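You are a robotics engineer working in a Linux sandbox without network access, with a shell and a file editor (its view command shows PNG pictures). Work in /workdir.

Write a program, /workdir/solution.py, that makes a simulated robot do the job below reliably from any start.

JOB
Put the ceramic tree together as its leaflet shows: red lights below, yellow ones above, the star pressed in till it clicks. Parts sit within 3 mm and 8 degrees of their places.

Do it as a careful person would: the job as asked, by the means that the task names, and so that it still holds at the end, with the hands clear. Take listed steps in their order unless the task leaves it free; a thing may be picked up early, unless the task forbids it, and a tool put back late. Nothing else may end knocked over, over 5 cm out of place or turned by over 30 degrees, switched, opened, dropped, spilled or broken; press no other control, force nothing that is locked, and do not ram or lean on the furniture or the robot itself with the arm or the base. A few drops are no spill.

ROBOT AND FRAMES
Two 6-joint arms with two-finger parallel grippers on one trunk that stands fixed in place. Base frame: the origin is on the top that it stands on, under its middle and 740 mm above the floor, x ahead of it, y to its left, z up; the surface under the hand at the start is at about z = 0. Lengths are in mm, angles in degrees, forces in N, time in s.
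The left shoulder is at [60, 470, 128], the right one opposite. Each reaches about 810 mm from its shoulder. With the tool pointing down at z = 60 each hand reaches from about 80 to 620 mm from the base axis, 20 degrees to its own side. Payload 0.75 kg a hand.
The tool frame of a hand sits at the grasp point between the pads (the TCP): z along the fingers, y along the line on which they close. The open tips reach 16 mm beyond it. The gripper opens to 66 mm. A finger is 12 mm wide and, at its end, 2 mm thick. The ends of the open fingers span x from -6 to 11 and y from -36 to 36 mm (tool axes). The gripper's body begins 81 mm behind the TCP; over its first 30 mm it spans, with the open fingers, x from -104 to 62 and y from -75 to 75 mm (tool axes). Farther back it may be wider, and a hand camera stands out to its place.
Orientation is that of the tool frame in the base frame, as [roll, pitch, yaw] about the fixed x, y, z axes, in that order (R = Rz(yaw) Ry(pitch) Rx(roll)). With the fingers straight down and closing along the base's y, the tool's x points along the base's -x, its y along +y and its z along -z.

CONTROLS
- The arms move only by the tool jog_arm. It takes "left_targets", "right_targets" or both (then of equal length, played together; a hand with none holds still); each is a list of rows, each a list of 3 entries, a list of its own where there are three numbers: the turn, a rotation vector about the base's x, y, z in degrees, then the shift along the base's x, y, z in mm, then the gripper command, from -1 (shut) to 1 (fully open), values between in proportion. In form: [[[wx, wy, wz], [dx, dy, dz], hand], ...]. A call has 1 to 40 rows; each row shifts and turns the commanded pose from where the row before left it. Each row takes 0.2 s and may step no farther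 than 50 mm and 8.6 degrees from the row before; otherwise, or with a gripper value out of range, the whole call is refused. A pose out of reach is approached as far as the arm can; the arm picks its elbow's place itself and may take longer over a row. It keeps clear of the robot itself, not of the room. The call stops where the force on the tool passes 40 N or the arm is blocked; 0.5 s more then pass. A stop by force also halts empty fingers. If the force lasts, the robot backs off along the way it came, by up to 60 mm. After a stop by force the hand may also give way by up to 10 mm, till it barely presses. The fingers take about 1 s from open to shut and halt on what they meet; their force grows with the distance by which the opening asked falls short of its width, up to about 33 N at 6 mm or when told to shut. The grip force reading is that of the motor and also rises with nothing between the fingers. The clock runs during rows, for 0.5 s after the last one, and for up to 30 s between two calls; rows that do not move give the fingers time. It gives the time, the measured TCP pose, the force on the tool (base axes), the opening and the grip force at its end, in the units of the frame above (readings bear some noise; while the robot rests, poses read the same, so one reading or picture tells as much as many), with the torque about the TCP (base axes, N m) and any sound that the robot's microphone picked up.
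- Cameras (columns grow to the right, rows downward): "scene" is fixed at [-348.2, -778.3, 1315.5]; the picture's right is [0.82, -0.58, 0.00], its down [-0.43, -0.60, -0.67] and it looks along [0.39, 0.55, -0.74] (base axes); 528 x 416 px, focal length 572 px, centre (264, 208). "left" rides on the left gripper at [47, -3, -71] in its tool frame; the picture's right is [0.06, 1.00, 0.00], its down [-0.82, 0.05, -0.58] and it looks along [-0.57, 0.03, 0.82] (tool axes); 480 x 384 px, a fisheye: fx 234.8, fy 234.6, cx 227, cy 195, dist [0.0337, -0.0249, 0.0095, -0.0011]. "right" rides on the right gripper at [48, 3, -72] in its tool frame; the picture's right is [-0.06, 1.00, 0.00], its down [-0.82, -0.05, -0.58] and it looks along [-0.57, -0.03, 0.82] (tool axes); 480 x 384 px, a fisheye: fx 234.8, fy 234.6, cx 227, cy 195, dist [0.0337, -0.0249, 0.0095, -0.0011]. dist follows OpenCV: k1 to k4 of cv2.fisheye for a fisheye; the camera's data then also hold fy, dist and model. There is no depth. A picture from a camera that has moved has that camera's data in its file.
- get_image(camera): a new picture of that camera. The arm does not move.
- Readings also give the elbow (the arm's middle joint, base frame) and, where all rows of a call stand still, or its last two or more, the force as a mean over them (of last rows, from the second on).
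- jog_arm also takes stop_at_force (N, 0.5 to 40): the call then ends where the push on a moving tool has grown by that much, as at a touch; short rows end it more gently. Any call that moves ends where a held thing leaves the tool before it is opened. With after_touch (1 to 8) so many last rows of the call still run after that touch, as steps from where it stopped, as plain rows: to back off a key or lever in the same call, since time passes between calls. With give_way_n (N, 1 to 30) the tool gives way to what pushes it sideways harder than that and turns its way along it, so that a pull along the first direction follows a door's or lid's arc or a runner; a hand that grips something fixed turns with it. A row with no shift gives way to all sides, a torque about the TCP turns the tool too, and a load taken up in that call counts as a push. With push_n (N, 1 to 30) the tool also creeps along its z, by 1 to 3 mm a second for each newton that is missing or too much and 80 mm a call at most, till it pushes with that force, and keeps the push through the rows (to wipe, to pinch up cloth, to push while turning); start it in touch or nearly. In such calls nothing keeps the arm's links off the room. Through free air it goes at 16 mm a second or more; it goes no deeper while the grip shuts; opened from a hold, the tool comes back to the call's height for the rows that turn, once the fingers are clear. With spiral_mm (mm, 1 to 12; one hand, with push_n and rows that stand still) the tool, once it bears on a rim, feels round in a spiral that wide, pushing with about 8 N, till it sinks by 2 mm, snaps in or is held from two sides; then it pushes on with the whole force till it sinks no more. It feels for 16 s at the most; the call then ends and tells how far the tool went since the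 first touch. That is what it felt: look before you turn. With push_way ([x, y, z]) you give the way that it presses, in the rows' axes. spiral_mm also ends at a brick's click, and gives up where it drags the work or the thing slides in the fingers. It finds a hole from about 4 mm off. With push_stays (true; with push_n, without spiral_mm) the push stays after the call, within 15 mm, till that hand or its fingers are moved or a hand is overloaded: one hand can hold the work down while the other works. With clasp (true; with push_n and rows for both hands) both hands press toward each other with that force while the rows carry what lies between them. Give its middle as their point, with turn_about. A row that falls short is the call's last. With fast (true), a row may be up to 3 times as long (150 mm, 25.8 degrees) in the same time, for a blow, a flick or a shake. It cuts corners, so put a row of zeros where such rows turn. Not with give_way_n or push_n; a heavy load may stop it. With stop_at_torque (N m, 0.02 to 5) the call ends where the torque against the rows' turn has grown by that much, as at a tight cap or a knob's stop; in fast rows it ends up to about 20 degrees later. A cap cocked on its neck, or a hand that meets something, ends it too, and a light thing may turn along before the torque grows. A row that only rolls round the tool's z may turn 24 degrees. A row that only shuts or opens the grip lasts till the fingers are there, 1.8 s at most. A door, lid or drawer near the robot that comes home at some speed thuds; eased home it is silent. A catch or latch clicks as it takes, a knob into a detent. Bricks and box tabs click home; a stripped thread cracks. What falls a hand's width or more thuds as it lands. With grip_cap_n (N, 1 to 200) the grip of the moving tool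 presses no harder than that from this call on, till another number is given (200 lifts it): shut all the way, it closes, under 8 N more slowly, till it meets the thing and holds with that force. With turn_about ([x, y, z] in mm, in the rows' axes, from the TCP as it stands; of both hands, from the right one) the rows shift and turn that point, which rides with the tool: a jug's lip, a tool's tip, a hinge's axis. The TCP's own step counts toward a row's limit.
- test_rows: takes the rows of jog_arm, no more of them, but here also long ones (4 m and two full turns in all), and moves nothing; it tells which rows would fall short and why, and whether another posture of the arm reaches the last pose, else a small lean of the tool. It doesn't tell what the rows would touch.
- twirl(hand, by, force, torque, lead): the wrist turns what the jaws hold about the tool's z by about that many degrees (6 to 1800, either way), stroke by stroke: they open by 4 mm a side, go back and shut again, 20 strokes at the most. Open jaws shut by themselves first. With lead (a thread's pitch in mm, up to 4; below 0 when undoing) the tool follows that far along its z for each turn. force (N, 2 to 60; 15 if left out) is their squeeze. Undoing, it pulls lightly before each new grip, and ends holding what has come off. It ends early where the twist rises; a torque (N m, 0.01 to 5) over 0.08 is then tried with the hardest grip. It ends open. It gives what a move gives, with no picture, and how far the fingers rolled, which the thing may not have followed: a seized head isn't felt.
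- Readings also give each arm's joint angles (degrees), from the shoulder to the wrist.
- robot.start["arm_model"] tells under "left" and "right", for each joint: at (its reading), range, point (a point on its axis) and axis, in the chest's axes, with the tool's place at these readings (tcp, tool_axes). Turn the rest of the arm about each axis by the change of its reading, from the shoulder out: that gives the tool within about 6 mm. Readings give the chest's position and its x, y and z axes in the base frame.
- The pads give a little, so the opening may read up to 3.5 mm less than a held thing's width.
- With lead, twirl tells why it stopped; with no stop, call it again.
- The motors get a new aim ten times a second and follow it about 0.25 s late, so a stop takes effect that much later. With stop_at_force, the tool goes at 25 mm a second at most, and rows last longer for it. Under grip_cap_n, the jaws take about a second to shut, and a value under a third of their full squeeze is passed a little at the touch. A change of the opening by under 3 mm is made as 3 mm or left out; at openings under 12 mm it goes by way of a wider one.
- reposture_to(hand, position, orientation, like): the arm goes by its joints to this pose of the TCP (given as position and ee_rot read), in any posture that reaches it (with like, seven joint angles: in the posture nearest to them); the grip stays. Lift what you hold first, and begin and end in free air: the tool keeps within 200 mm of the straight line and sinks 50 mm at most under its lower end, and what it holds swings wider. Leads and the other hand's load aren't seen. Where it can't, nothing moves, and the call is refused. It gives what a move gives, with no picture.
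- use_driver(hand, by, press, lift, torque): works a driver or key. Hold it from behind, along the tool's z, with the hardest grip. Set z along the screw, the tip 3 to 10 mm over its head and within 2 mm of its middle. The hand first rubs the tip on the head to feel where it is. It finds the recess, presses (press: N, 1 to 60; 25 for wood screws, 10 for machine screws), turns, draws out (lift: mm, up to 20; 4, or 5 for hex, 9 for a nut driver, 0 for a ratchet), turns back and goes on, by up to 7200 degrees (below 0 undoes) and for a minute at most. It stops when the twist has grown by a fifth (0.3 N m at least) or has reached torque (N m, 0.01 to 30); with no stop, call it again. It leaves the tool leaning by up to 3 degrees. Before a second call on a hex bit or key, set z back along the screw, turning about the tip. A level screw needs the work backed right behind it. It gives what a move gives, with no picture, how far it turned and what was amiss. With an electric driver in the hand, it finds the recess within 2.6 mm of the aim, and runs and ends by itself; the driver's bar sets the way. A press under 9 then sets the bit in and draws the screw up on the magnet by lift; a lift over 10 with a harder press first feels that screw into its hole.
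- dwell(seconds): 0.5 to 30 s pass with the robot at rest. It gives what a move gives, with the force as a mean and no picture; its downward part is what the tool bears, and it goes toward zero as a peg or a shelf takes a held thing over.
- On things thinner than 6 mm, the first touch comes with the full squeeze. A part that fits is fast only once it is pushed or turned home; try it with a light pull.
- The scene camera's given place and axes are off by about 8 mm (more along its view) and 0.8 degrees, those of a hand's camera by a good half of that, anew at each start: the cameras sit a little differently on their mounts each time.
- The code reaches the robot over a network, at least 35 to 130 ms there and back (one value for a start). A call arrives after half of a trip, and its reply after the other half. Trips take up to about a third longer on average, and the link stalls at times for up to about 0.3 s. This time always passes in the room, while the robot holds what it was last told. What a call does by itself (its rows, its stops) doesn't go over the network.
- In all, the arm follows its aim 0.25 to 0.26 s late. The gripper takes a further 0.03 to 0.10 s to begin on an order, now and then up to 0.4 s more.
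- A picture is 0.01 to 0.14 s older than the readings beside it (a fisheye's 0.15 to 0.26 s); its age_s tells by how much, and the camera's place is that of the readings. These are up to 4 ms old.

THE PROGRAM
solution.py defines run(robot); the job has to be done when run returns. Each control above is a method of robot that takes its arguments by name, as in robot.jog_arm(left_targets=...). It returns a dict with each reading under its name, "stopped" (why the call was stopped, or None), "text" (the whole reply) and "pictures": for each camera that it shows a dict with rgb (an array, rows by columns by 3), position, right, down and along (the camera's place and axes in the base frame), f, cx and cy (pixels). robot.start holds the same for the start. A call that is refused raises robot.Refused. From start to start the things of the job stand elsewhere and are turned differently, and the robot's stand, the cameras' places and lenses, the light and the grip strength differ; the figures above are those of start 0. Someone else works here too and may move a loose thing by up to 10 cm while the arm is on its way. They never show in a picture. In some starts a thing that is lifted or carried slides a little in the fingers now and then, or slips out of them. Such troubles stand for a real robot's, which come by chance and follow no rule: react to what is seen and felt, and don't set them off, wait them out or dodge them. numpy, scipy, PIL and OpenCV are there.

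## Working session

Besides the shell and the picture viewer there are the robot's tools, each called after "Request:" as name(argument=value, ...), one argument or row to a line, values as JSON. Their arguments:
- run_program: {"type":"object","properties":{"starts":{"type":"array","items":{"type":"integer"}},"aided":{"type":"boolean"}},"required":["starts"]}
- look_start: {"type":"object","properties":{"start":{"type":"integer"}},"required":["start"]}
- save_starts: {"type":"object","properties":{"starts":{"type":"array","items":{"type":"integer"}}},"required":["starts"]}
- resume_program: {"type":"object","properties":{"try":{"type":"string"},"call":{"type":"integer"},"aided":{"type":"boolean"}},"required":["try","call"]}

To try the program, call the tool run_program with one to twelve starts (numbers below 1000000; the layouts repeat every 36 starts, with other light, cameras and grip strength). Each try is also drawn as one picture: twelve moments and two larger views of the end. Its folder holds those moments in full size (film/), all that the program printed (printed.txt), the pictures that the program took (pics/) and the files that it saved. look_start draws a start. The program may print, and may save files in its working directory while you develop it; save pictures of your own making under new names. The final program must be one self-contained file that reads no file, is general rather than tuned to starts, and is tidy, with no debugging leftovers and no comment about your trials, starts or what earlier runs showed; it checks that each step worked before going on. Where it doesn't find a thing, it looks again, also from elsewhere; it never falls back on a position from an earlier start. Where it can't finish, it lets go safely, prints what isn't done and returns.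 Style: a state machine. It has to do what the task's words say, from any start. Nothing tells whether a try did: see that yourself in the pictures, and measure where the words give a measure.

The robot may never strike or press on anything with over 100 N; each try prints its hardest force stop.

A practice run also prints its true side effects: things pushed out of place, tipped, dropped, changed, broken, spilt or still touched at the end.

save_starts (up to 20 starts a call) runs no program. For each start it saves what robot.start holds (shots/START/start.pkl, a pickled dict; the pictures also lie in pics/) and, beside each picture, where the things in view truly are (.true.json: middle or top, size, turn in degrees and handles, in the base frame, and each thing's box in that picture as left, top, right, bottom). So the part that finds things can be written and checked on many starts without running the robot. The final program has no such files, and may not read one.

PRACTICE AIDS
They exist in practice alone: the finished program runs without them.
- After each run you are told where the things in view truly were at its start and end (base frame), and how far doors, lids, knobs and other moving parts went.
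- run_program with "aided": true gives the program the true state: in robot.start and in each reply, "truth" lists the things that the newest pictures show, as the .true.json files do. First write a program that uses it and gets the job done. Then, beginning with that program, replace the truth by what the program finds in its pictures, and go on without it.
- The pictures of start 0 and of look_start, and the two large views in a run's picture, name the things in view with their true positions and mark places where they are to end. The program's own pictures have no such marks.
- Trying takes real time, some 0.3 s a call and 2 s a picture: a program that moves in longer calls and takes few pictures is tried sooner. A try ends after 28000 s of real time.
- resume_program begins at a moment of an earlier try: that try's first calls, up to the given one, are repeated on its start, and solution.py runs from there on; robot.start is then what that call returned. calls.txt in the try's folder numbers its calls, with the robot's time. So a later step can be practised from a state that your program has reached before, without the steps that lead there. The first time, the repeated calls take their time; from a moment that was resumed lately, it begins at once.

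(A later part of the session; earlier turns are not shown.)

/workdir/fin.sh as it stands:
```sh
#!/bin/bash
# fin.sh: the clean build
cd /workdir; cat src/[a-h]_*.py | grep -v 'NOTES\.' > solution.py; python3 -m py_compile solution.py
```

```bash
cd /workdir && cat src/e_arm.py
```

```text
# --------------------------------------------------------------------------------------- arm

class Trouble(Exception):
    """A step has not gone as planned."""


class Gone(Trouble):
    """A loose part is not to be found at its place."""


TROUBLES = (Trouble, ValueError, LookupError, cv2.error)  # all but the first: a fit or a plan has broken down


def read_pose(reply, side):
    pose = shift(*reply[side + "_position"])
    pose[:3, :3] = Rotation.from_euler("xyz", reply[side + "_ee_rot"], degrees=True).as_matrix()
    return pose


def paced(side, corners):
    """Joint angles, one set for each row, along the straight legs between these sets; slow at both ends."""
    dense = np.concatenate([between(a, b, 12) for a, b in zip(corners, corners[1:])])
    tools = forward(side, dense)
    strides = np.c_[length(np.diff(tools[:, :3, 3], axis=0)) / 28,
                    length(twist(tools[1:] @ inverse(tools[:-1]))[:, 3:]) / 5.5, np.abs(np.diff(dense, axis=0)) / 6]
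    progress = np.r_[0, np.cumsum(strides.max(1) + 1e-9)]
    times = np.linspace(0, 1, int(1.6 * progress[-1]) + 2)[1:]
    marks = progress[-1] * (times - 0.6 * np.sin(2 * np.pi * times) / (2 * np.pi))
    return np.stack([np.interp(marks, progress, angles) for angles in dense.T], -1)


class Arm:
    """One arm with its gripper and its camera.

    Friction lets each joint rest anywhere in a band about its aim, and the arm's weight draws the
    shoulder's band aside. `aim` is the reckoned aim of the joints; every reading corrects it.
    """

    PLAY = np.array([0.11, 0.65, 0.33, 0.11, 0.09, 0.17])
    SHOULDER_JOINT = np.eye(6)[1]
    NEIGHBOURS = np.mgrid[-3:4, -3:4, -3:4].reshape(3, -1).T
    CAMERA_OFFSETS = np.mgrid[-1:2, -1:2, -1:2].reshape(3, -1).T * (7, 7, 13)  # from its given seat, in its own axes
    FULL_OPENING = 66.0

    def __init__(self, robot, side, calibration):
        self.robot, self.side, self.calibration = robot, side, calibration
        self.load, self.grip, self.clicks = None, 1.0, 0
        self.take_reading(robot.start)
        self.aim = self.joints + self.band(self.joints)[0]
        picture = robot.start["pictures"][side]
        camera = shift(*picture["position"])
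        camera[:3, :3] = Rotation.from_matrix(np.c_[picture["right"], picture["down"], picture["along"]]).as_matrix()
        self.lens, self.white_balance = Lens(picture), np.ones(3)
        self.mount = inverse(read_pose(robot.start, side)) @ camera

    def take_reading(self, reply):
        self.joints = backward(self.side, read_pose(reply, self.side))
        self.opening = reply[self.side + "_opening"]
        self.clicks += any(sound in str(reply.get("heard")) for sound in ("click", "snap"))

    def tool_at(self, joints):
        return self.calibration.tool_at(self.side, joints)

    def joints_for(self, tool):
        return self.calibration.joints_for(self.side, tool)

    @property
    def tool(self):
        return self.tool_at(self.joints)

    @property
    def holds_tier(self):
        return self.load is not None and isinstance(self.load.shape, Scalloped)

    # ----- the camera

    def look(self):
        return View(self, self.robot.get_image(camera=self.side)["pictures"][self.side]["rgb"])

    def adjust_camera(self, views):
        """Find the camera's true seat from the fingers in these views, and its colour cast from the table."""
        wood = np.concatenate([view.raw[:150][~view.mask[:150]] for view in views]) + 1.0
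        wood = wood[wood[:, 0] > 60]
        blueness = wood[:, 2] / wood[:, 0]
        self.white_balance = 180 * WOOD / np.median(wood[blueness < np.percentile(blueness, 70)], 0)
        fit = best_of(Fit(view, Fingers(view.opening), view.camera @ inverse(self.mount @ shift(*offset)),
                          (4, 4, 6, 0.4, 0.4, 0.4), (24, 16, 10, 6, 3, 2), self.lens.dark_corners)
                      for view in views for offset in self.CAMERA_OFFSETS)
        if fit.quality < 0.65:
            raise Trouble(f"the {self.side} camera cannot make out the fingers")
        self.mount = inverse(fit.in_camera)
        for view in views:
            view.develop()

    def behind_load(self):
        """Mask of what the load hides from the camera."""
        if self.load is None:
            return np.zeros(self.lens.size, bool)
        return grow(self.lens.silhouette(self.load.shape, inverse(self.mount) @ self.load.in_hand), 3)

    def would_see(self, tools, points):
        """The share of the points that the camera has in free sight from each of these tool poses."""
        pixels = self.lens.project(carry(inverse(tools @ self.mount), points))
        return self.lens.shows(pixels, self.lens.behind_fingers(self.mount, self.opening) | self.behind_load()).mean(-1)

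    # ----- the joints

    def band(self, joints):
        """How far each joint's aim lies ahead of it on average, and by how much it may differ from that."""
        reach = length((links(self.side, joints)[1][:3, 3] - SHOULDERS[self.side])[:2])
        return (self.SHOULDER_JOINT * (0.95 - reach / 267),
                self.PLAY + self.SHOULDER_JOINT * (max(reach, 270) - 400) / 870)

    def outcome(self, joints, aims):
        """Where the joints come to rest for one aim, or for each of several that lie close together."""
        ahead, play = self.band(aims.reshape(-1, 6)[0])
        return np.clip(joints, aims - ahead - play, aims - ahead + play)

    def order(self, control, **arguments):
        """Call one of the robot's controls for this arm, and check that it has run to its end."""
        try:
            reply = control(**arguments)
            self.take_reading(reply)
            reason = reply["stopped"] or next((reply[key] for key in reply if "out of reach" in key), None)
        except self.robot.Refused as refusal:
            reason = refusal
        if reason:
            self.aim = self.joints
            raise Trouble(f"the {self.side} arm stopped: {reason}")

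    def bend_elbow(self):
        """Leave a stretched posture by way of the joints, since rows may fold the elbow the wrong way from there."""
        for _ in range(5):
            if self.joints[2] > JOINT_MIN[2] + 2:
                return
            tool = forward(self.side, self.joints)
            tool = shift(*80 * unit(SHOULDERS[self.side][:2] - tool[:2, 3]), 20) @ tool
            like = list(self.robot.start[self.side + "_joint angles"])
            like[1], like[3], like[5] = backward(self.side, tool)[[1, 2, 4]].tolist()
            self.order(self.robot.reposture_to, hand=self.side, position=tool[:3, 3].tolist(), like=like,
                       orientation=Rotation.from_matrix(tool[:3, :3]).as_euler("xyz", degrees=True).tolist())
            self.aim = self.joints
        raise Trouble(f"the {self.side} arm stays stretched")

    def jog(self, rows, rest):
        self.order(self.robot.jog_arm, **{self.side + "_targets": rows + [[[0, 0, 0], [0, 0, 0], self.grip]] * rest})

    def send(self, commands, trust=0.5):
        """Give one row for each commanded pose; `trust` is how far a short move's reading corrects the aim."""
        for first in range(0, len(commands), 38):
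            start, expected, command, rows = self.joints, self.joints, forward(self.side, self.aim), []
            for wanted in commands[first:first + 38]:
                spin, move = twist(wanted @ inverse(command))[3:].round(1), (wanted - command)[:3, 3].round(1)
                rows.append([spin.tolist(), move.tolist(), self.grip])
                command = np.c_[(nudge(np.r_[0, 0, 0, spin]) @ command)[:, :3], command[:, 3] + np.r_[move, 0]]
                expected = self.outcome(expected, backward(self.side, command))
            self.jog(rows, min(len(rows), 2))
            weight = np.minimum(trust * (1 + np.abs(self.joints - start) / 5), 1)
            self.aim = backward(self.side, command) + weight * (self.joints - expected)

    def set_opening(self, width):
        self.grip = float(np.clip(2 * width / self.FULL_OPENING - 1, -1, 1))
        self.jog([], 3)

    def follow(self, path):
        """Move through these joint angles, one set for each row, making up for the joints' play."""
        ahead, play = self.band(self.joints)
        edge, passed, aims = np.clip((self.aim - self.joints - ahead) / play, -1, 1), self.joints, []
        for joints in path:
            moving = np.abs(joints - passed) > 0.04
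            edge, passed = np.where(moving, np.sign(joints - passed), edge), np.where(moving, joints, passed)
            ahead, play = self.band(joints)
            aims.append(joints + ahead + edge * play)
        self.send(forward(self.side, aims))

    def reaching(self, tool):
        """Joint angles for this pose; where it is too far, the tool leans about its tip till the arm gets there."""
        tip = shift(*tool[:3, 3]) @ turn(2, heading(tool[:3, 3] - SHOULDERS[self.side]))
        joints = self.joints_for(tip @ turn(1, -np.arange(0, 30, 0.25)) @ inverse(tip) @ tool)
        possible = ((joints > JOINT_MIN - 4) & (joints < JOINT_MAX + 4)).all(1)
        if not possible.any():
            raise Trouble(f"the {self.side} arm is at the end of its reach")
        return joints[possible.argmax()]

    def slide(self, tool):
        """Move the tool straight to this pose."""
        start = self.tool
        gap = twist(inverse(start) @ tool)
        poses = start @ nudge(between(np.zeros(6), gap, 2 + int(length(gap[:3]) / 15)))
        self.follow(paced(self.side, np.array([self.joints, *map(self.reaching, poses[1:])])))

    def rise(self, height):
        self.slide(shift(z=height) @ self.tool)

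    def ease_up(self, height):
        """Rise slowly, so that what the hand has tipped settles back without a jolt."""
        self.send([shift(z=z) @ forward(self.side, self.aim) for z in np.arange(0.6, height, 0.6)])

    def step_to(self, place, point, trust=0.5):
        """Bring this point of the tool to a near place by a plain shift, which the arm follows best."""
        command = forward(self.side, self.aim)
        best = wanted = place - carry(self.tool_at(self.outcome(self.joints, self.aim)), point)
        for pitch in (2, 0.6, 0.2):
            shifts = best + pitch * self.NEIGHBOURS
            commands = command + nudge(np.c_[shifts, 0 * shifts]) - np.eye(4)
            reached = carry(self.tool_at(self.outcome(self.joints, backward(self.side, commands))), [point])[:, 0]
            costs = length((reached - place) * [1, 1, 0.5]) ** 2 + 0.01 * length(shifts - wanted) ** 2
            best = shifts[costs.argmin()]
        self.send([shift(*best) @ command], trust)

    def approach(self, tool, point, heights, across):
        """Come down to the pose by way of these heights, till this point of the tool is that near to its place."""
        self.slide(shift(z=heights[0]) @ tool)
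        place = carry(tool, point)
        for height in (*heights[1:], 0):
            self.step_to(place + (0, 0, height), point)
            if (carry(self.tool, point) - place)[2] > height + 7:
                raise Trouble(f"the {self.side} hand is held up on its way down")
        for _ in range(4):
            if length((carry(self.tool, point) - place)[:2]) < across:
                return
            self.step_to(place, point)
        gap = length(carry(self.tool, point) - place)
        if gap > across + 3:
            raise Trouble(f"the {self.side} arm falls short by {gap:.0f} mm")

    def lower(self, tool, point, stride, firmness):
        """Step down to the pose, or till the hand is held up by `firmness` mm; tell how far it stays above."""
        place = carry(tool, point)
        aim = above = (carry(self.tool, point) - place)[2]
        while above > 0.7 and above - aim < firmness:
            aim = max(aim - stride, 0) if aim > 0.5 else aim - min(stride, 1.5)
            self.step_to(place + (0, 0, aim), point, trust=0)
            above = (carry(self.tool, point) - place)[2]
        if above - aim > 2.5:
            self.send([shift(z=above - aim - 1) @ forward(self.side, self.aim)], trust=0)
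        return above
```

```bash
cd /workdir && export OMP_NUM_THREADS=1 OPENBLAS_NUM_THREADS=1 && ls shots | tr '\n' ' ' && (time timeout 500 python3 plan36.py 0 1 2 3 4 5 6 7 8 > tmp/p1.txt 2>&1 &  timeout 500 python3 plan36.py 9 10 11 12 13 14 15 16 17 > tmp/p2.txt 2>&1; wait); cat tmp/p1.txt tmp/p2.txt
```

```text
0 1 10 11 12 13 14 15 16 17 18 19 2 20 21 22 23 24 25 26 27 28 29 3 30 31 32 33 34 35 4 5 6 7 8 9 0 [yell0/6] l0 r0 r0 r20 r40 m30 y30 y12 y30 y30/6 s0 sR15
1 l0 rR30 r30 r0 r30 m20 y30 y30 y12 yR40 s0 sR15
2 l0 r0 r30 r0 - m0 y12/6 y30 y30 y30 s0 s30
3 [yell0/7] l0 rR30 r30 r0/7 rR30/6 mR40 yR40 y30 y30 y30/6 s0 sR30
4 l0 r30 r30 r30 r30 m12 y30 y0 y40 yR40/7 s0 sR30
5 l0 rR30 r0 r30 - mR40 y12 y30 y30 yR30 s0 sR30
6 l0 r0 r0 r0 r12 m0 y30 y20/6 y30 - s0 [stal50/8] s30
7 l0 r30 r30 r40 [redr0/10] r0 m30 y12 y30 y12 y30 s0 [stal15/8] s30
8 l0 r0 r12 r40 r20 m30 y0/6 y30 y40 y12/9 s0 sR30
9 [yell0/7] [star15/10] l0 rR30 r0 r0 r12 mR40 y0/6 y30 y30 - s0 sR30
10 [smal0/6] l0 rR30 r0 r30 r0 m30 y0/6 y30 y30 yR30 s0 sR30
11 l0 r30 r0 r30 r30 m0 y20/6 y30 y12/6 y40 s0 [star0/7] s30
12 l0 r0 r30 r30 r30 m12 y20/6 y30 y40/7 y40 s0 s30
13 [smal0/6] l0 r0 r30 r30 r30 m30 y0 y30 y40 [yelr0/10] y30 s0 s30
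14 l0 rR30 r0 r30 r30/6 mR20 yR30 y30 y20 y30 s0 [star15/9] s30
15 l0 r30 r12/7 r30 r30 m20 y30 y30 y12/6 y30 s0 s30
16 l0 rR30 r30 r30 r0 m0 y12 y30 y30/7 - s0 sR30
17 l0 r30 - - - m12 y0 y30 y30/6 - s0 [stal0/7] s30
real	0m45.619s
user	0m43.917s
sys	0m1.122s
```

```bash
cd /workdir && sed -n 1,300p src/h_job.py
```

```text
# --------------------------------------------------------------------------------------- job

class Step:
    """One place of the tree: which shape goes there, on which carrier, and where in the carrier's frame."""

    def __init__(self, shape, carrier, socket=None):
        self.shape, self.carrier, self.socket = shape, carrier, socket
        self.seat = shift(z=carrier.platform) if socket is None else shift(*socket) @ shift(z=-STEM_LENGTH)
        self.part, self.troubles, self.misses = None, 0, 0
        self.tried = []  # the tool's poses in which the step has run into trouble


def leaflet_steps():
    """The steps in the leaflet's order."""
    return [Step(LARGE, BASE), *(Step(RED, LARGE, socket) for socket in LARGE.sockets),
            Step(MEDIUM, LARGE), *(Step(YELLOW, MEDIUM, socket) for socket in MEDIUM.sockets),
            Step(SMALL, MEDIUM), Step(STAR, SMALL, SMALL.sockets[0])]


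class Plan(NamedTuple):
    """Which arm takes which part and how, and whether it gets to the tree without a stop on the table."""

    cost: float
    part: Part
    arm: Arm = None
    grip: Grip = None
    hold: np.ndarray = None
    direct: bool = False


class Builder:
    """The state machine. Every state is a method that returns the next state.

    After `survey`, each part goes through choose, inspect, grasp, deliver, stack or insert, and check.
    `set_down` is a stop on the table for a new hold, and `search` looks for a part that is missing.
    `review` comes before each further tier and after `press`. Any trouble leads to `recover`.
    """

    PARKING = {"left": (300, 500, 310), "right": (300, -500, 310)}
    SURVEY = {  # places, yaws and tilts of the hands, from which their cameras cover the table
        "right": [(300, -120, 280, 135, 5), (280, -130, 290, 0, 8), (370, -130, 290, 0, 30), (300, -40, 270, 65, 22)],
        "left": [(280, 170, 290, 0, 8), (370, 170, 290, 0, 30), (310, 130, 280, -125, 10),
                 (340, 330, 280, -165, 0), (280, 470, 290, 0, 8), (370, 470, 290, 0, 30), (300, 420, 290, 90, 10)]}
    ALLOWANCES = (0.65, 0.65, 0.65, -0.4, 1.7)  # how far short of a socket a peg is aimed, by its misses so far
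    MOST_TROUBLES = 14

    def __init__(self, robot):
        self.robot, self.calibration, self.room = robot, Calibration(), Room()
        self.arms = {side: Arm(robot, side, self.calibration) for side in SHOULDERS}
        self.steps = leaflet_steps()
        self.arm, self.step, self.plan, self.first_view = self.arms["left"], self.steps[0], None, None
        self.surveyed, self.reviewed, self.clicked = False, True, False

    def run(self):
        state = self.survey
        while state:
            try:
                state = state()
            except TROUBLES as trouble:
                print(f"{self.step.shape.name}: {trouble}")
                state = self.recover

    # ----- states

    def survey(self):
        """Look over the table with both hands, calibrate them, and note the parts and the clutter."""
        views = []
        for arm in self.arms.values():
            self.arm = arm
            arm.bend_elbow()
        for side, other in (("left", "right"), ("right", "left")):
            self.park(self.arms[other])
            self.arm, own = self.arms[side], []
            for x, y, z, yaw, tilt in self.SURVEY[side]:
                self.travel(shift(x, y, z) @ hand_down(yaw, tilt))
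                own.append(self.arm.look())
            self.arm.adjust_camera(own)
            views += own
        for shape, pose in calibrate(self.calibration, views).items():
            self.room.add_ceramic(shape, pose)
        for view in views:
            self.room.note(view)
        self.surveyed = True
        return self.choose

    def choose(self):
        """Take up the first open step, and choose the part and the arm for it."""
        step = next((step for step in self.steps if step.part is None), None)
        if self.step.troubles > self.MOST_TROUBLES:
            return self.finish
        if step is None and not self.clicked:
            self.step = self.steps[-1]
            return self.press
        if not self.reviewed and (step is None or step.socket is None):
            return self.review
        if step is None:
            return self.finish
        self.step = step
        if self.carrier is None or not self.room.loose(step.shape):
            return self.search
        if not self.carrier.squared:
            self.use(self.arms["left"])
            self.locate(self.carrier)
        plans = [plan for plan in map(self.plan_for, self.in_the_way()) if plan.arm]
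        self.plan = min(plans or map(self.plan_for, self.room.loose(step.shape)), key=lambda plan: plan.cost)
        if self.plan.arm is None:
            self.use(self.arms["left" if self.plan.part.middle[1] > -100 else "right"])
            self.locate(self.plan.part)
            raise Trouble("no hand can bring it to its place")
        return self.inspect

    def search(self):
        """Look round the table from near by, till the missing part turns up."""
        shape = self.step.carrier if self.carrier is None else self.step.shape
        places = [np.array([x, y, 15.0]) for x in (0, 150, 310, 470) for y in range(-220, 700 if x else 300, 170)]
        self.room.false_places.clear()
        self.step.troubles += 1
        while places and self.step.troubles <= self.MOST_TROUBLES:
            places.sort(key=lambda place: -length(place - self.arm.tool[:3, 3]))
            place = places.pop()
            self.use(self.arms["left" if place[1] > -100 else "right"])
            self.travel(self.planner().viewpoint(self.arm, place[None], 240 + 20 * (self.step.troubles % 5)))
            view = self.look()
            fit = isinstance(shape, Scalloped) and self.find_loose(view, shape)
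            if fit:
                self.room.add_ceramic(shape, fit.pose)
            if fit or self.room.loose(shape):
                return self.choose
        self.step.troubles += 4
        raise Trouble(f"found no {shape.name}")

    def inspect(self):
        """Measure the chosen part from near by, and plan anew with what was seen."""
        arm, part = self.use(self.plan.arm), self.plan.part
        try:
            self.first_view = self.locate(part)
        except Gone:
            return self.choose
        if self.seated(part):
            return self.check
        part.inspections += 1
        self.plan = self.plan_for(part)
        return self.grasp if self.plan.arm is arm else self.choose

    def grasp(self):
        """Take the part, checking its place from above, the width of the grip and how it hangs in the fingers."""
        arm, part, grip = self.arm, self.plan.part, self.plan.grip
        up = -(part.pose @ self.plan.hold)[:3, 2] if part.toppled else part.top_side
        self.travel(shift(*HOVER * up) @ part.pose @ self.plan.hold)
        if not self.confirm(part, [self.first_view, self.look()]):
            raise Trouble(f"the {part.shape.name} is not where it was")
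        tool = part.pose @ self.plan.hold
        arm.set_opening(grip.width + grip.spare)
        arm.approach(shift(*28 * up) @ tool, PADS, (5,), across=1.5)
        arm.approach(shift(*4 * up) @ tool, PADS, (8, 4), across=1.0)
        if arm.lower(tool, PADS, stride=5, firmness=5) > 3:
            raise Trouble("the fingers met something on the way down")
        arm.set_opening(0)
        if not -4 < arm.opening - grip.width < 2.5:
            raise Trouble(f"the fingers closed to {arm.opening:.0f} mm")
        in_hand = inverse(arm.tool) @ part.pose
        part.in_hand = shift(y=-carry(in_hand, part.shape.middle)[1]) @ in_hand
        part.grip, part.askew, arm.load = grip, not part.mountable_by(grip), part
        self.room.bare |= self.room.ground_of(part)
        arm.rise(HOVER)
        self.look(fit_new_load)
        return self.deliver

    def deliver(self):
        """Decide whether the held part goes to the tree or to a stop on the table."""
        if self.arm.load.askew or not self.plan_for(self.arm.load).direct:
            return self.set_down
        return self.stack if self.step.socket is None else self.insert

    def set_down(self):
        """Rest the held part on a free spot from which either hand can take it by a better hold."""
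        arm, part = self.arm, self.arm.load
        planner, held = self.planner(), (inverse(part.in_hand)[None], np.zeros(1))
        _, _, rest = min((planner.relay(arm, taker, part, self.seats_for(part), *held) for taker in self.arms.values()),
                         key=lambda option: option[0])
        if rest is None:
            raise Trouble("there is no room to set it down")
        release = rest @ on_rim(part.shape, inverse(part.in_hand))
        self.travel(shift(z=HOVER) @ release @ inverse(part.in_hand))
        self.look()
        tool, foot = release @ inverse(part.in_hand), part.in_hand[:3, 3]
        arm.approach(shift(z=30 if part.askew else 5) @ tool, foot, (8, 4), across=2)
        arm.lower(shift(z=-8) @ tool, foot, stride=2, firmness=2.5)
        self.let_go()
        part.pose, part.seen_from, part.squared, part.failures = rest, 0.0, False, []
        part.set_downs += 1
        if part.set_downs > 2:
            raise Trouble("it has been set down again")
        return self.choose

    def stack(self):
        """Lower the held tier on to its carrier's tenon; the small tier does not show which way it fits."""
        arm, part = self.arm, self.arm.load
        self.locate(self.carrier)
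        for _ in range(1 if part.shape.square else 2):
            seat = self.best_seat()
            self.travel(shift(z=HOVER) @ seat @ inverse(part.in_hand))
            self.look()
            tool, foot = seat @ inverse(part.in_hand), part.in_hand[:3, 3]
            arm.approach(shift(z=TENON_HEIGHT + 3) @ tool, foot, (9, 5, 2), across=0.6)
            above = arm.lower(shift(z=-6) @ tool, foot, stride=4, firmness=4) - 6
            if 3.5 < above < TENON_HEIGHT - 3:  # it is on the tenon, and rubs on it
                above = arm.lower(shift(z=-6) @ tool, foot, stride=4, firmness=7) - 6
            NOTES.append(f'[above {above:.1f}]')
            if -5 < above < TENON_HEIGHT / 2:
                self.let_go()
                return self.check
            arm.rise(HOVER - above)
            if not part.shape.square:
                part.in_hand = part.in_hand @ turn(2, 45)
        raise Trouble(f"it came to rest {above:.0f} mm above its seat")

    def insert(self):
        """Put the held peg's stem into its socket; watch that it sinks in and that the tier does not tip under it.

        Where the stem comes down on the rim, the height of that touch tells how far from the camera it really is.
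        """
        arm, part, carrier, step = self.arm, self.arm.load, self.carrier, self.step
        on_carrier = self.hover_over_socket()
        tool, tip = carrier.pose @ on_carrier @ shift(z=STEM_LENGTH) @ inverse(part.in_hand), part.in_hand[:3, 3]
        mouth = carry(tool, tip)
        sight = unit(mouth - carry(tool, arm.mount[:3, 3]))
        allowance = self.ALLOWANCES[step.misses % len(self.ALLOWANCES)]
        tool = shift(*-allowance * unit(sight[:2]) - part.shape.range_error * sight[:2]) @ tool
        arm.approach(shift(z=3.7) @ tool, tip, (8, 5.5, 3, 1.3), across=0.45)
        for depth in (1.7, 4.0, 6.4):
            arm.lower(shift(z=-depth) @ tool, tip, stride=8, firmness=6)
            view = self.look(fit_load if part.shape is STAR else None)
            moved = socket_shift(view, carrier.shape, carrier.pose, step.socket)
            NOTES.append(f'[in {(mouth - carry(arm.tool, part.in_hand[:3, 3]))[2]:.1f} {moved if moved is None else moved[2].round(1)}]')
            if moved is not None:
                sunk = (mouth + moved - carry(arm.tool, part.in_hand[:3, 3]))[2]
                if sunk > 0.75 * depth - 1.4 and -moved[2] < 1.2 + 0.25 * depth:
                    continue
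                farther = 0.8 * np.clip(-sunk - 0.5, -1, 3) / -sight[2]
                part.in_hand = shift(*farther * unit(tip - arm.mount[:3, 3])) @ part.in_hand
                NOTES.append(f'[farther {farther:.1f}]')
            step.misses += 1
            arm.ease_up(depth + 5.5)
            raise Trouble("the stem missed the socket")
        NOTES.append(f'[slope {length(sight[:2]) / -sight[2]:.1f} range {(mouth - carry(tool, tip))[:2] @ unit(sight[:2]):.1f} seen {(mouth + moved - carry(arm.tool, part.in_hand[:3, 3]))[:2] @ unit(sight[:2]):.1f}]')
        self.let_go()
        return self.check

    def check(self):
        """See that the part stays in its seat."""
        part, view = self.plan.part, self.look()
        if isinstance(part.shape, Peg):
            part.pose, self.reviewed = self.nearest_seat(part.pose), False
            NOTES.append(f'[share {colour_share(view, part.shape, part.pose):.2f}]')
            if self.missing([part], view):
                self.room.parts.remove(part)
                raise Trouble("it has not stayed in its socket")
        else:
            if not self.confirm(part, [view]):
                self.locate(part)
            NOTES.append(f'[gap {twist(inverse(self.nearest_seat(part.pose)) @ part.pose).round(1)}]')
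            if not self.seated(part):
                raise Trouble("it is not in its seat")
        self.step.part, part.mounted, part.squared = part, True, True
        return self.choose

    def press(self):
        """Press the star home, with a fingertip on each side of its top, till it clicks."""
        star, planner = self.step.part, self.planner(without=self.step.part)
        tilts = np.tile((0, 12, 25), 2)
        holds = shift(z=STAR_SHOULDER) @ hand_down(np.repeat((90, 270), 3), tilts) @ shift(*-FINGERTIPS)
        costs = {arm: planner.cost(arm, star.pose @ holds, hand_points(20)) + (tilts / 15) ** 2 + (arm is not self.arm)
                 + strain(arm.joints_for(shift(z=25) @ star.pose @ holds)) for arm in self.arms.values()}
        arm = self.use(min(costs, key=lambda arm: costs[arm].min()))
        hold, self.reviewed = holds[costs[arm].argmin()], False
        if self.missing([star], self.locate(self.carrier)):
            self.step.troubles += 1
            return self.review
        self.travel(shift(z=35) @ star.pose @ hold)
        fit = refit([self.look()], STAR, star.pose)
        NOTES.append(f'[star fit {fit and (fit.pose - star.pose)[:3, 3].round(1)} cost {costs[arm].min():.1f}]')
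        tool, clicks = (fit.pose if fit else star.pose) @ hold, arm.clicks
        arm.set_opening(20)
        try:
            arm.approach(shift(z=18) @ tool, FINGERTIPS, (5,), across=1.2)
            arm.approach(shift(z=4) @ tool, FINGERTIPS, (5, 2), across=0.8)
            for depth in np.arange(-1, 18, 1.5):
                if arm.clicks == clicks:
                    arm.step_to(carry(tool, FINGERTIPS) - (0, 0, depth), FINGERTIPS, trust=0)
                    NOTES.append(f'{depth}:{(carry(arm.tool, FINGERTIPS) - carry(tool, FINGERTIPS))[2]:.1f}/{self.robot.log[-1][2][arm.side + "_wrist_force"][2]:.0f}')
        finally:
            self.clicked = arm.clicks > clicks
        if not self.clicked:
            raise Trouble("it has not clicked")
        arm.rise(40)
        arm.set_opening(Arm.FULL_OPENING)
        return self.choose
```

```bash
cd /workdir && sed -n 300,600p src/h_job.py
```

```text
        return self.choose

    def review(self):
        """Look the tree over, and take up again any step whose peg is gone."""
        done = [step for step in self.steps if step.part]
        self.use(self.arms["left"])
        view = self.locate([step.part for step in done if step.socket is None][-1])
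        missing = self.missing([step.part for step in done if step.socket is not None], view)
        for step in done:
            if step.part in missing:
                print(f"a {step.shape.name} is missing from the tree")
                self.room.parts.remove(step.part)
                step.part, step.troubles = None, step.troubles + 3
                self.clicked &= step.shape is not STAR
        self.reviewed = True
        return self.choose

    def recover(self):
        """Get the hand clear, find out whether it still holds its part, and go on from there."""
        arm, part, after = self.arm, self.plan and self.plan.part, self.choose
        self.step.troubles += 1
        self.step.tried.append(arm.tool)
        if part:
            part.failures.append(self.plan.grip)
        if arm.load and arm.opening < arm.load.grip.width - 5:
            after = self.lose_load()
        try:
            if arm.load is None and arm.grip == -1:
                arm.set_opening(arm.opening + 10)
            arm.rise(np.clip(300 - arm.tool[2, 3], 0, 30))
            if arm.load is None:
                arm.set_opening(Arm.FULL_OPENING)
        except TROUBLES as trouble:
            print(f"while backing off: {trouble}")
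        if self.step.troubles > self.MOST_TROUBLES:
            return self.give_up
        if not self.surveyed:
            return self.survey
        return self.deliver if arm.load else after

    def give_up(self):
        """Leave a held part on the table, or else on whatever is under the hand."""
        arm = self.arm
        for way_out in (self.set_down, self.lower_load):
            try:
                if arm.load:
                    way_out()
            except TROUBLES as trouble:
                print(f"while letting go: {trouble}")
        return self.finish

    def finish(self):
        """Take the hand clear, and tell what is not done."""
        try:
            self.arm.set_opening(Arm.FULL_OPENING)
            self.arm.load = None
            self.park(self.arm)
        except TROUBLES as trouble:
            print(f"while clearing the hand: {trouble}")
        undone = [f"{step.shape.name} not in place" for step in self.steps if step.part is None]
        if not self.clicked:
            undone.append("star not pressed in")
        print(f"Not done: {', '.join(undone)}." if undone else "The tree is put together.")

    # ----- planning

    @property
    def carrier(self):
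        return self.room.part(self.step.carrier)

    def planner(self, without=None):
        return Planner(self.room, self.step.tried, without)

    def in_the_way(self):
        """The loose parts that the large tier, once it is on the base, would cover or hem in against a shoulder."""
        def caught(part):
            gap = length((carry(part.pose, part.shape.hull) - self.carrier.pose[:3, 3])[:, :2]).min() - LARGE.radius
            return gap < (25 if min(length((part.middle - at)[:2]) for at in SHOULDERS.values()) < 190 else 8)

        others = [part for part in self.room.parts if part.shape not in (BASE, LARGE) and len(part.failures) < 4]
        return list(filter(caught, others)) if self.step.shape is LARGE else []

    def seats(self):
        """The poses that the step's part may have on the tree."""
        turns = np.arange(0, 360, 15 if self.step.shape in (RED, YELLOW) else 90)
        return self.carrier.pose @ self.step.seat @ turn(2, turns)

    def seats_for(self, part):
        """The step's seats; for a part whose turn has not come, poses above them."""
        return self.seats() if part.shape is self.step.shape else shift(z=120) @ self.seats()

    def nearest_seat(self, pose):
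        return min(self.seats(), key=lambda seat: abs(wrap(heading(seat[:, 0]) - heading(pose[:, 0]))))

    def seated(self, part):
        gap = twist(inverse(self.nearest_seat(part.pose)) @ part.pose)
        return part.shape is self.step.shape and length(gap[:3]) < 6 and length(gap[3:]) < 8

    def best_seat(self):
        arm, seats, hold = self.arm, self.seats(), inverse(self.arm.load.in_hand)
        costs = self.planner().mounting(arm, arm.load.shape, seats, hold[None])[:, 0]
        if costs.min() > Planner.WORST_COST:
            raise Trouble("its place is out of reach")
        return seats[np.argmin(costs + np.abs(arm.joints_for(seats @ hold) - arm.joints).max(1) / 200)]

    def plan_for(self, part):
        """The cheapest way to bring the part to the tree or, if its turn has not come, out of the way."""
        planner, seats = self.planner(without=part), self.seats_for(part)
        if part.in_hand is None:
            picks = {(arm, grip): planner.pick(arm, part, grip) for arm in self.arms.values() for grip in part.grips}
            picks = {key: pick for key, pick in picks.items() if len(pick[0])}
        else:
            picks = {(self.arm, part.grip): (inverse(part.in_hand)[None], np.zeros(1))}
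        plans = [Plan(planner.WORST_COST, part)]
        for (arm, grip), pick in picks.items():
            if part.shape is self.step.shape and part.mountable_by(grip):
                cost, hold = planner.direct(arm, part, seats, *pick)
                plans.append(Plan(cost, part, arm, grip, hold, direct=True))
        relay_cost = planner.RELAY_COST * (1 + part.set_downs)
        if min(plan.cost for plan in plans) > relay_cost + 1:
            for (arm, grip), pick in picks.items():
                for taker in self.arms.values():
                    cost, hold, _ = planner.relay(arm, taker, part, seats, *pick)
                    plans.append(Plan(cost + relay_cost, part, arm, grip, hold))
        change_of_hands = 0.3 * part.inspections
        plan = min(plans, key=lambda plan: plan.cost + change_of_hands * (plan.arm is not self.arm))
        return plan._replace(cost=plan.cost + len(part.failures) if plan.arm else np.inf)

    # ----- moving

    def use(self, arm):
        """Go on with this arm, once the other is out of its way."""
        if arm is not self.arm:
            self.park(self.arm)
        self.arm = arm
        return arm

    def park(self, arm):
        self.arm = arm
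        self.travel(shift(*self.PARKING[arm.side]) @ hand_down(0, 8))

    def travel(self, tool):
        self.arm.follow(self.planner().way(self.arm, tool))

    def hover_over_socket(self):
        """Bring the held peg close over its socket and measure the tier there; return the seat on that tier."""
        arm, part, carrier = self.arm, self.arm.load, self.carrier
        seat = self.best_seat()
        on_carrier = inverse(carrier.pose) @ seat
        self.travel(shift(z=STEM_LENGTH + HOVER) @ seat @ inverse(part.in_hand))
        if not self.confirm(carrier, [self.look()]):
            self.locate(carrier)
            self.travel(shift(z=STEM_LENGTH + HOVER) @ carrier.pose @ on_carrier @ inverse(part.in_hand))
        tool = carrier.pose @ on_carrier @ inverse(part.in_hand)
        arm.approach(shift(z=STEM_LENGTH + 14) @ tool, part.in_hand[:3, 3], (4,), across=1.5)
        if not self.confirm(carrier, [self.look()]):
            raise Trouble(f"cannot make out the {carrier.shape.name} under it")
        return on_carrier

    def lower_load(self):
        part = self.arm.load
        table = carry(self.arm.tool @ part.in_hand, part.shape.hull)[:, 2].min()
        self.arm.lower(shift(z=-table - 5) @ self.arm.tool, PADS, stride=6, firmness=3)
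        self.let_go()

    def let_go(self):
        arm, part = self.arm, self.arm.load
        part.pose, part.in_hand, part.askew, arm.load = arm.tool @ part.in_hand, None, False, None
        arm.set_opening(part.grip.width + part.grip.spare)
        arm.rise(HOVER)
        arm.set_opening(Arm.FULL_OPENING)

    def lose_load(self):
        """Reckon where the part that has slipped out may have landed; return the state that looks for it."""
        part = self.arm.load
        print(f"the {part.shape.name} has slipped out of the fingers")
        part.pose, part.in_hand, part.askew, self.arm.load = self.arm.tool @ part.in_hand, None, False, None
        seat = self.nearest_seat(part.pose)
        off_seat = length((part.pose - seat)[:2, 3])
        if isinstance(part.shape, Scalloped):
            part.pose, part.squared = upright(part.pose, seat[2, 3] if off_seat < 50 else 0), False
            return self.inspect
        if off_seat < 8 and part.shape is self.step.shape:
            return self.check
        self.room.parts.remove(part)
        return self.choose

    # ----- looking

    def look(self, measure_load=fit_load):
        """Take a picture; measure the load in it, and note what it shows of the table."""
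        view, load = self.arm.look(), self.arm.load
        if load and self.arm.opening < load.grip.width - 5:
            raise Trouble("the hand is empty")
        if load and measure_load and not load.askew:
            before, in_hand = load.in_hand, measure_load(view, load.shape, load.in_hand)
            load.askew = in_hand is None
            if load.askew:
                raise Trouble("cannot tell how it lies in the fingers")
            load.in_hand = in_hand
            if length(twist(inverse(before) @ in_hand)[3:]) > 7:
                raise Trouble("it has swung in the fingers")
            view.develop()
        self.room.note(view)
        return view

    def move(self, part, pose):
        """Take note of a part's new pose; the whole tree goes with a mounted part."""
        change = pose @ inverse(part.pose)
        for other in self.room.parts:
            if other is part or part.mounted and other.mounted:
                other.pose = change @ other.pose
        part.seen_from = 0.0
        if isinstance(part.shape, Peg):
            self.room.merge(part)

    def confirm(self, part, views):
        """Measure the part anew; tell whether it is still about where it was."""
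        fit = refit(views, part.shape, part.pose) if part in self.room.parts else None
        if fit:
            self.move(part, fit.pose)
        return fit is not None

    def find_loose(self, view, shape):
        """Fit of the base or of a tier anywhere in the view, or None."""
        fit = find_scalloped(view, shape)
        fit = fit and refit([view], shape, upright(fit.pose, 0))
        if fit or shape is BASE:
            return fit
        others = self.room.ceramics(but=shape)
        return find_leaning(view, shape, others) or find_toppled(view, shape, others)

    def locate(self, part):
        """Look at the part, from new sides if need be, till its pose is certain; return that view."""
        shape, earlier = part.shape, []
        distance = 275 if self.arm.holds_tier else 150 + shape.radius
        while len(earlier) < 5 and part in self.room.parts:
            points = carry(part.pose, np.concatenate(shape.pieces[:2])[::4])
            farther = 1 + 0.15 * len(earlier)
            earlier.append(self.planner().viewpoint(self.arm, points, farther * distance, earlier, part.top_side))
            self.travel(earlier[-1])
            view = self.look()
            fit = refit([view], shape, part.pose)
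            if fit is None:
                loose_tier = isinstance(shape, Scalloped) and not part.mounted
                fit = self.find_loose(view, shape) if loose_tier else find_again(view, shape, part.pose)
                part.squared &= fit is None or (part.mounted and shape is not BASE)
            if fit and part in self.room.parts:
                square = fit.pose if part.squared or isinstance(shape, Peg) else squared_up(fit)
                self.move(part, fit.pose if square is None else square)
                if square is not None:
                    part.squared = True
                    return view
        if part.mounted:
            raise Trouble(f"cannot make out the {shape.name}")
        self.room.discard(part)
        raise Gone(f"the {shape.name} is no longer where it was")

    def missing(self, pegs, view):
        """The pegs that show in their sockets neither in this view nor in three more, each from another side."""
        missing, earlier = [], []
        while True:
            unseen = [peg for peg in pegs if colour_share(view, peg.shape, peg.pose) < 0.5]
            earlier = earlier if unseen[:1] == pegs[:1] else []
            if len(earlier) == 3:
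                missing.append(unseen.pop(0))
                earlier = []
            pegs = unseen
            if not pegs:
                return missing
            points = carry(pegs[0].pose, pegs[0].shape.pieces[0][::8])
            earlier.append(self.planner().viewpoint(self.arm, points, 190, earlier))
            self.travel(earlier[-1])
            view = self.look()


def run(robot):
    Builder(robot).run()
```

```bash
cd /workdir && cp -r src src_v11 && ./fin.sh && wc -l solution.py && grep -n "NOTES\|open(\|pickle\|truth\|\.log" solution.py; awk 'length>120' solution.py; python3 - <<'E'
import ast,re,collections
src=open('/workdir/solution.py').read()
tree=ast.parse(src)
names=collections.Counter(re.findall(r'[A-Za-z_]\w*',re.sub(r'""".*?"""','',src,flags=re.S)))
for n in ast.walk(tree):
    if isinstance(n,(ast.FunctionDef,ast.ClassDef)) and names[n.name]<2: print('unused def',n.name)
    if isinstance(n,ast.Assign):
        for t in n.targets:
            for m in ast.walk(t):
                if isinstance(m,ast.Name) and names[m.id]<2: print('unused',m.id,n.lineno)
                if isinstance(m,ast.Attribute) and names[m.attr]<2: print('unused attr',m.attr,n.lineno)
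    if isinstance(n,(ast.Import,ast.ImportFrom)):
        for a in n.names:
            if names[a.asname or a.name]<2: print('unused import',a.name)
# unused locals
for f in ast.walk(tree):
    if isinstance(f,ast.FunctionDef):
        st=collections.Counter(); ld=collections.Counter()
        for m in ast.walk(f):
            if isinstance(m,ast.Name):
                (st if isinstance(m.ctx,ast.Store) else ld)[m.id]+=1
        for k in st:
            if not ld[k] and k!='_': print('unused local',f.name,k)
        for a in f.args.args:
            if not ld[a.arg] and a.arg!='self': print('unused arg',f.name,a.arg)
E
head -40 solution.py
```

```text
2118 solution.py
663:    shade = np.log(sample(view.rgb, pixels)[..., 1] + 30)
unused arg edges eye
"""Put the ceramic tree together: large tier, red lights, medium tier, yellow lights, small tier, star.

Lengths are in mm and angles in degrees. A pose is a 4 x 4 matrix in the base frame unless its
name says otherwise. A part's own frame has its origin under its middle and z along its axis.
"""
from typing import NamedTuple

import cv2
import numpy as np
from scipy.ndimage import gaussian_filter1d, median_filter
from scipy.spatial.transform import Rotation


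# ---------------------------------------------------------------------------------- geometry

def turn(axis, degrees):
    """Pose, or array of poses, that turns about the axis 0, 1 or 2."""
    angle = np.radians(np.asarray(degrees, float))
    i, j = (axis + 1) % 3, (axis + 2) % 3
    result = np.zeros(angle.shape + (4, 4))
    result[..., axis, axis] = result[..., 3, 3] = 1
    result[..., i, i] = result[..., j, j] = np.cos(angle)
    result[..., j, i] = np.sin(angle)
    result[..., i, j] = -np.sin(angle)
    return result


def shift(x=0.0, y=0.0, z=0.0):
    result = np.eye(4)
    result[:3, 3] = x, y, z
    return result


def nudge(step):
    """Pose, or array of poses, from a shift and a rotation vector."""
    step = np.asarray(step, float)
    result = np.zeros(step.shape[:-1] + (4, 4))
    result[..., :3, :3] = Rotation.from_rotvec(step[..., 3:], degrees=True).as_matrix()
    result[..., :3, 3], result[..., 3, 3] = step[..., :3], 1
    return result
```

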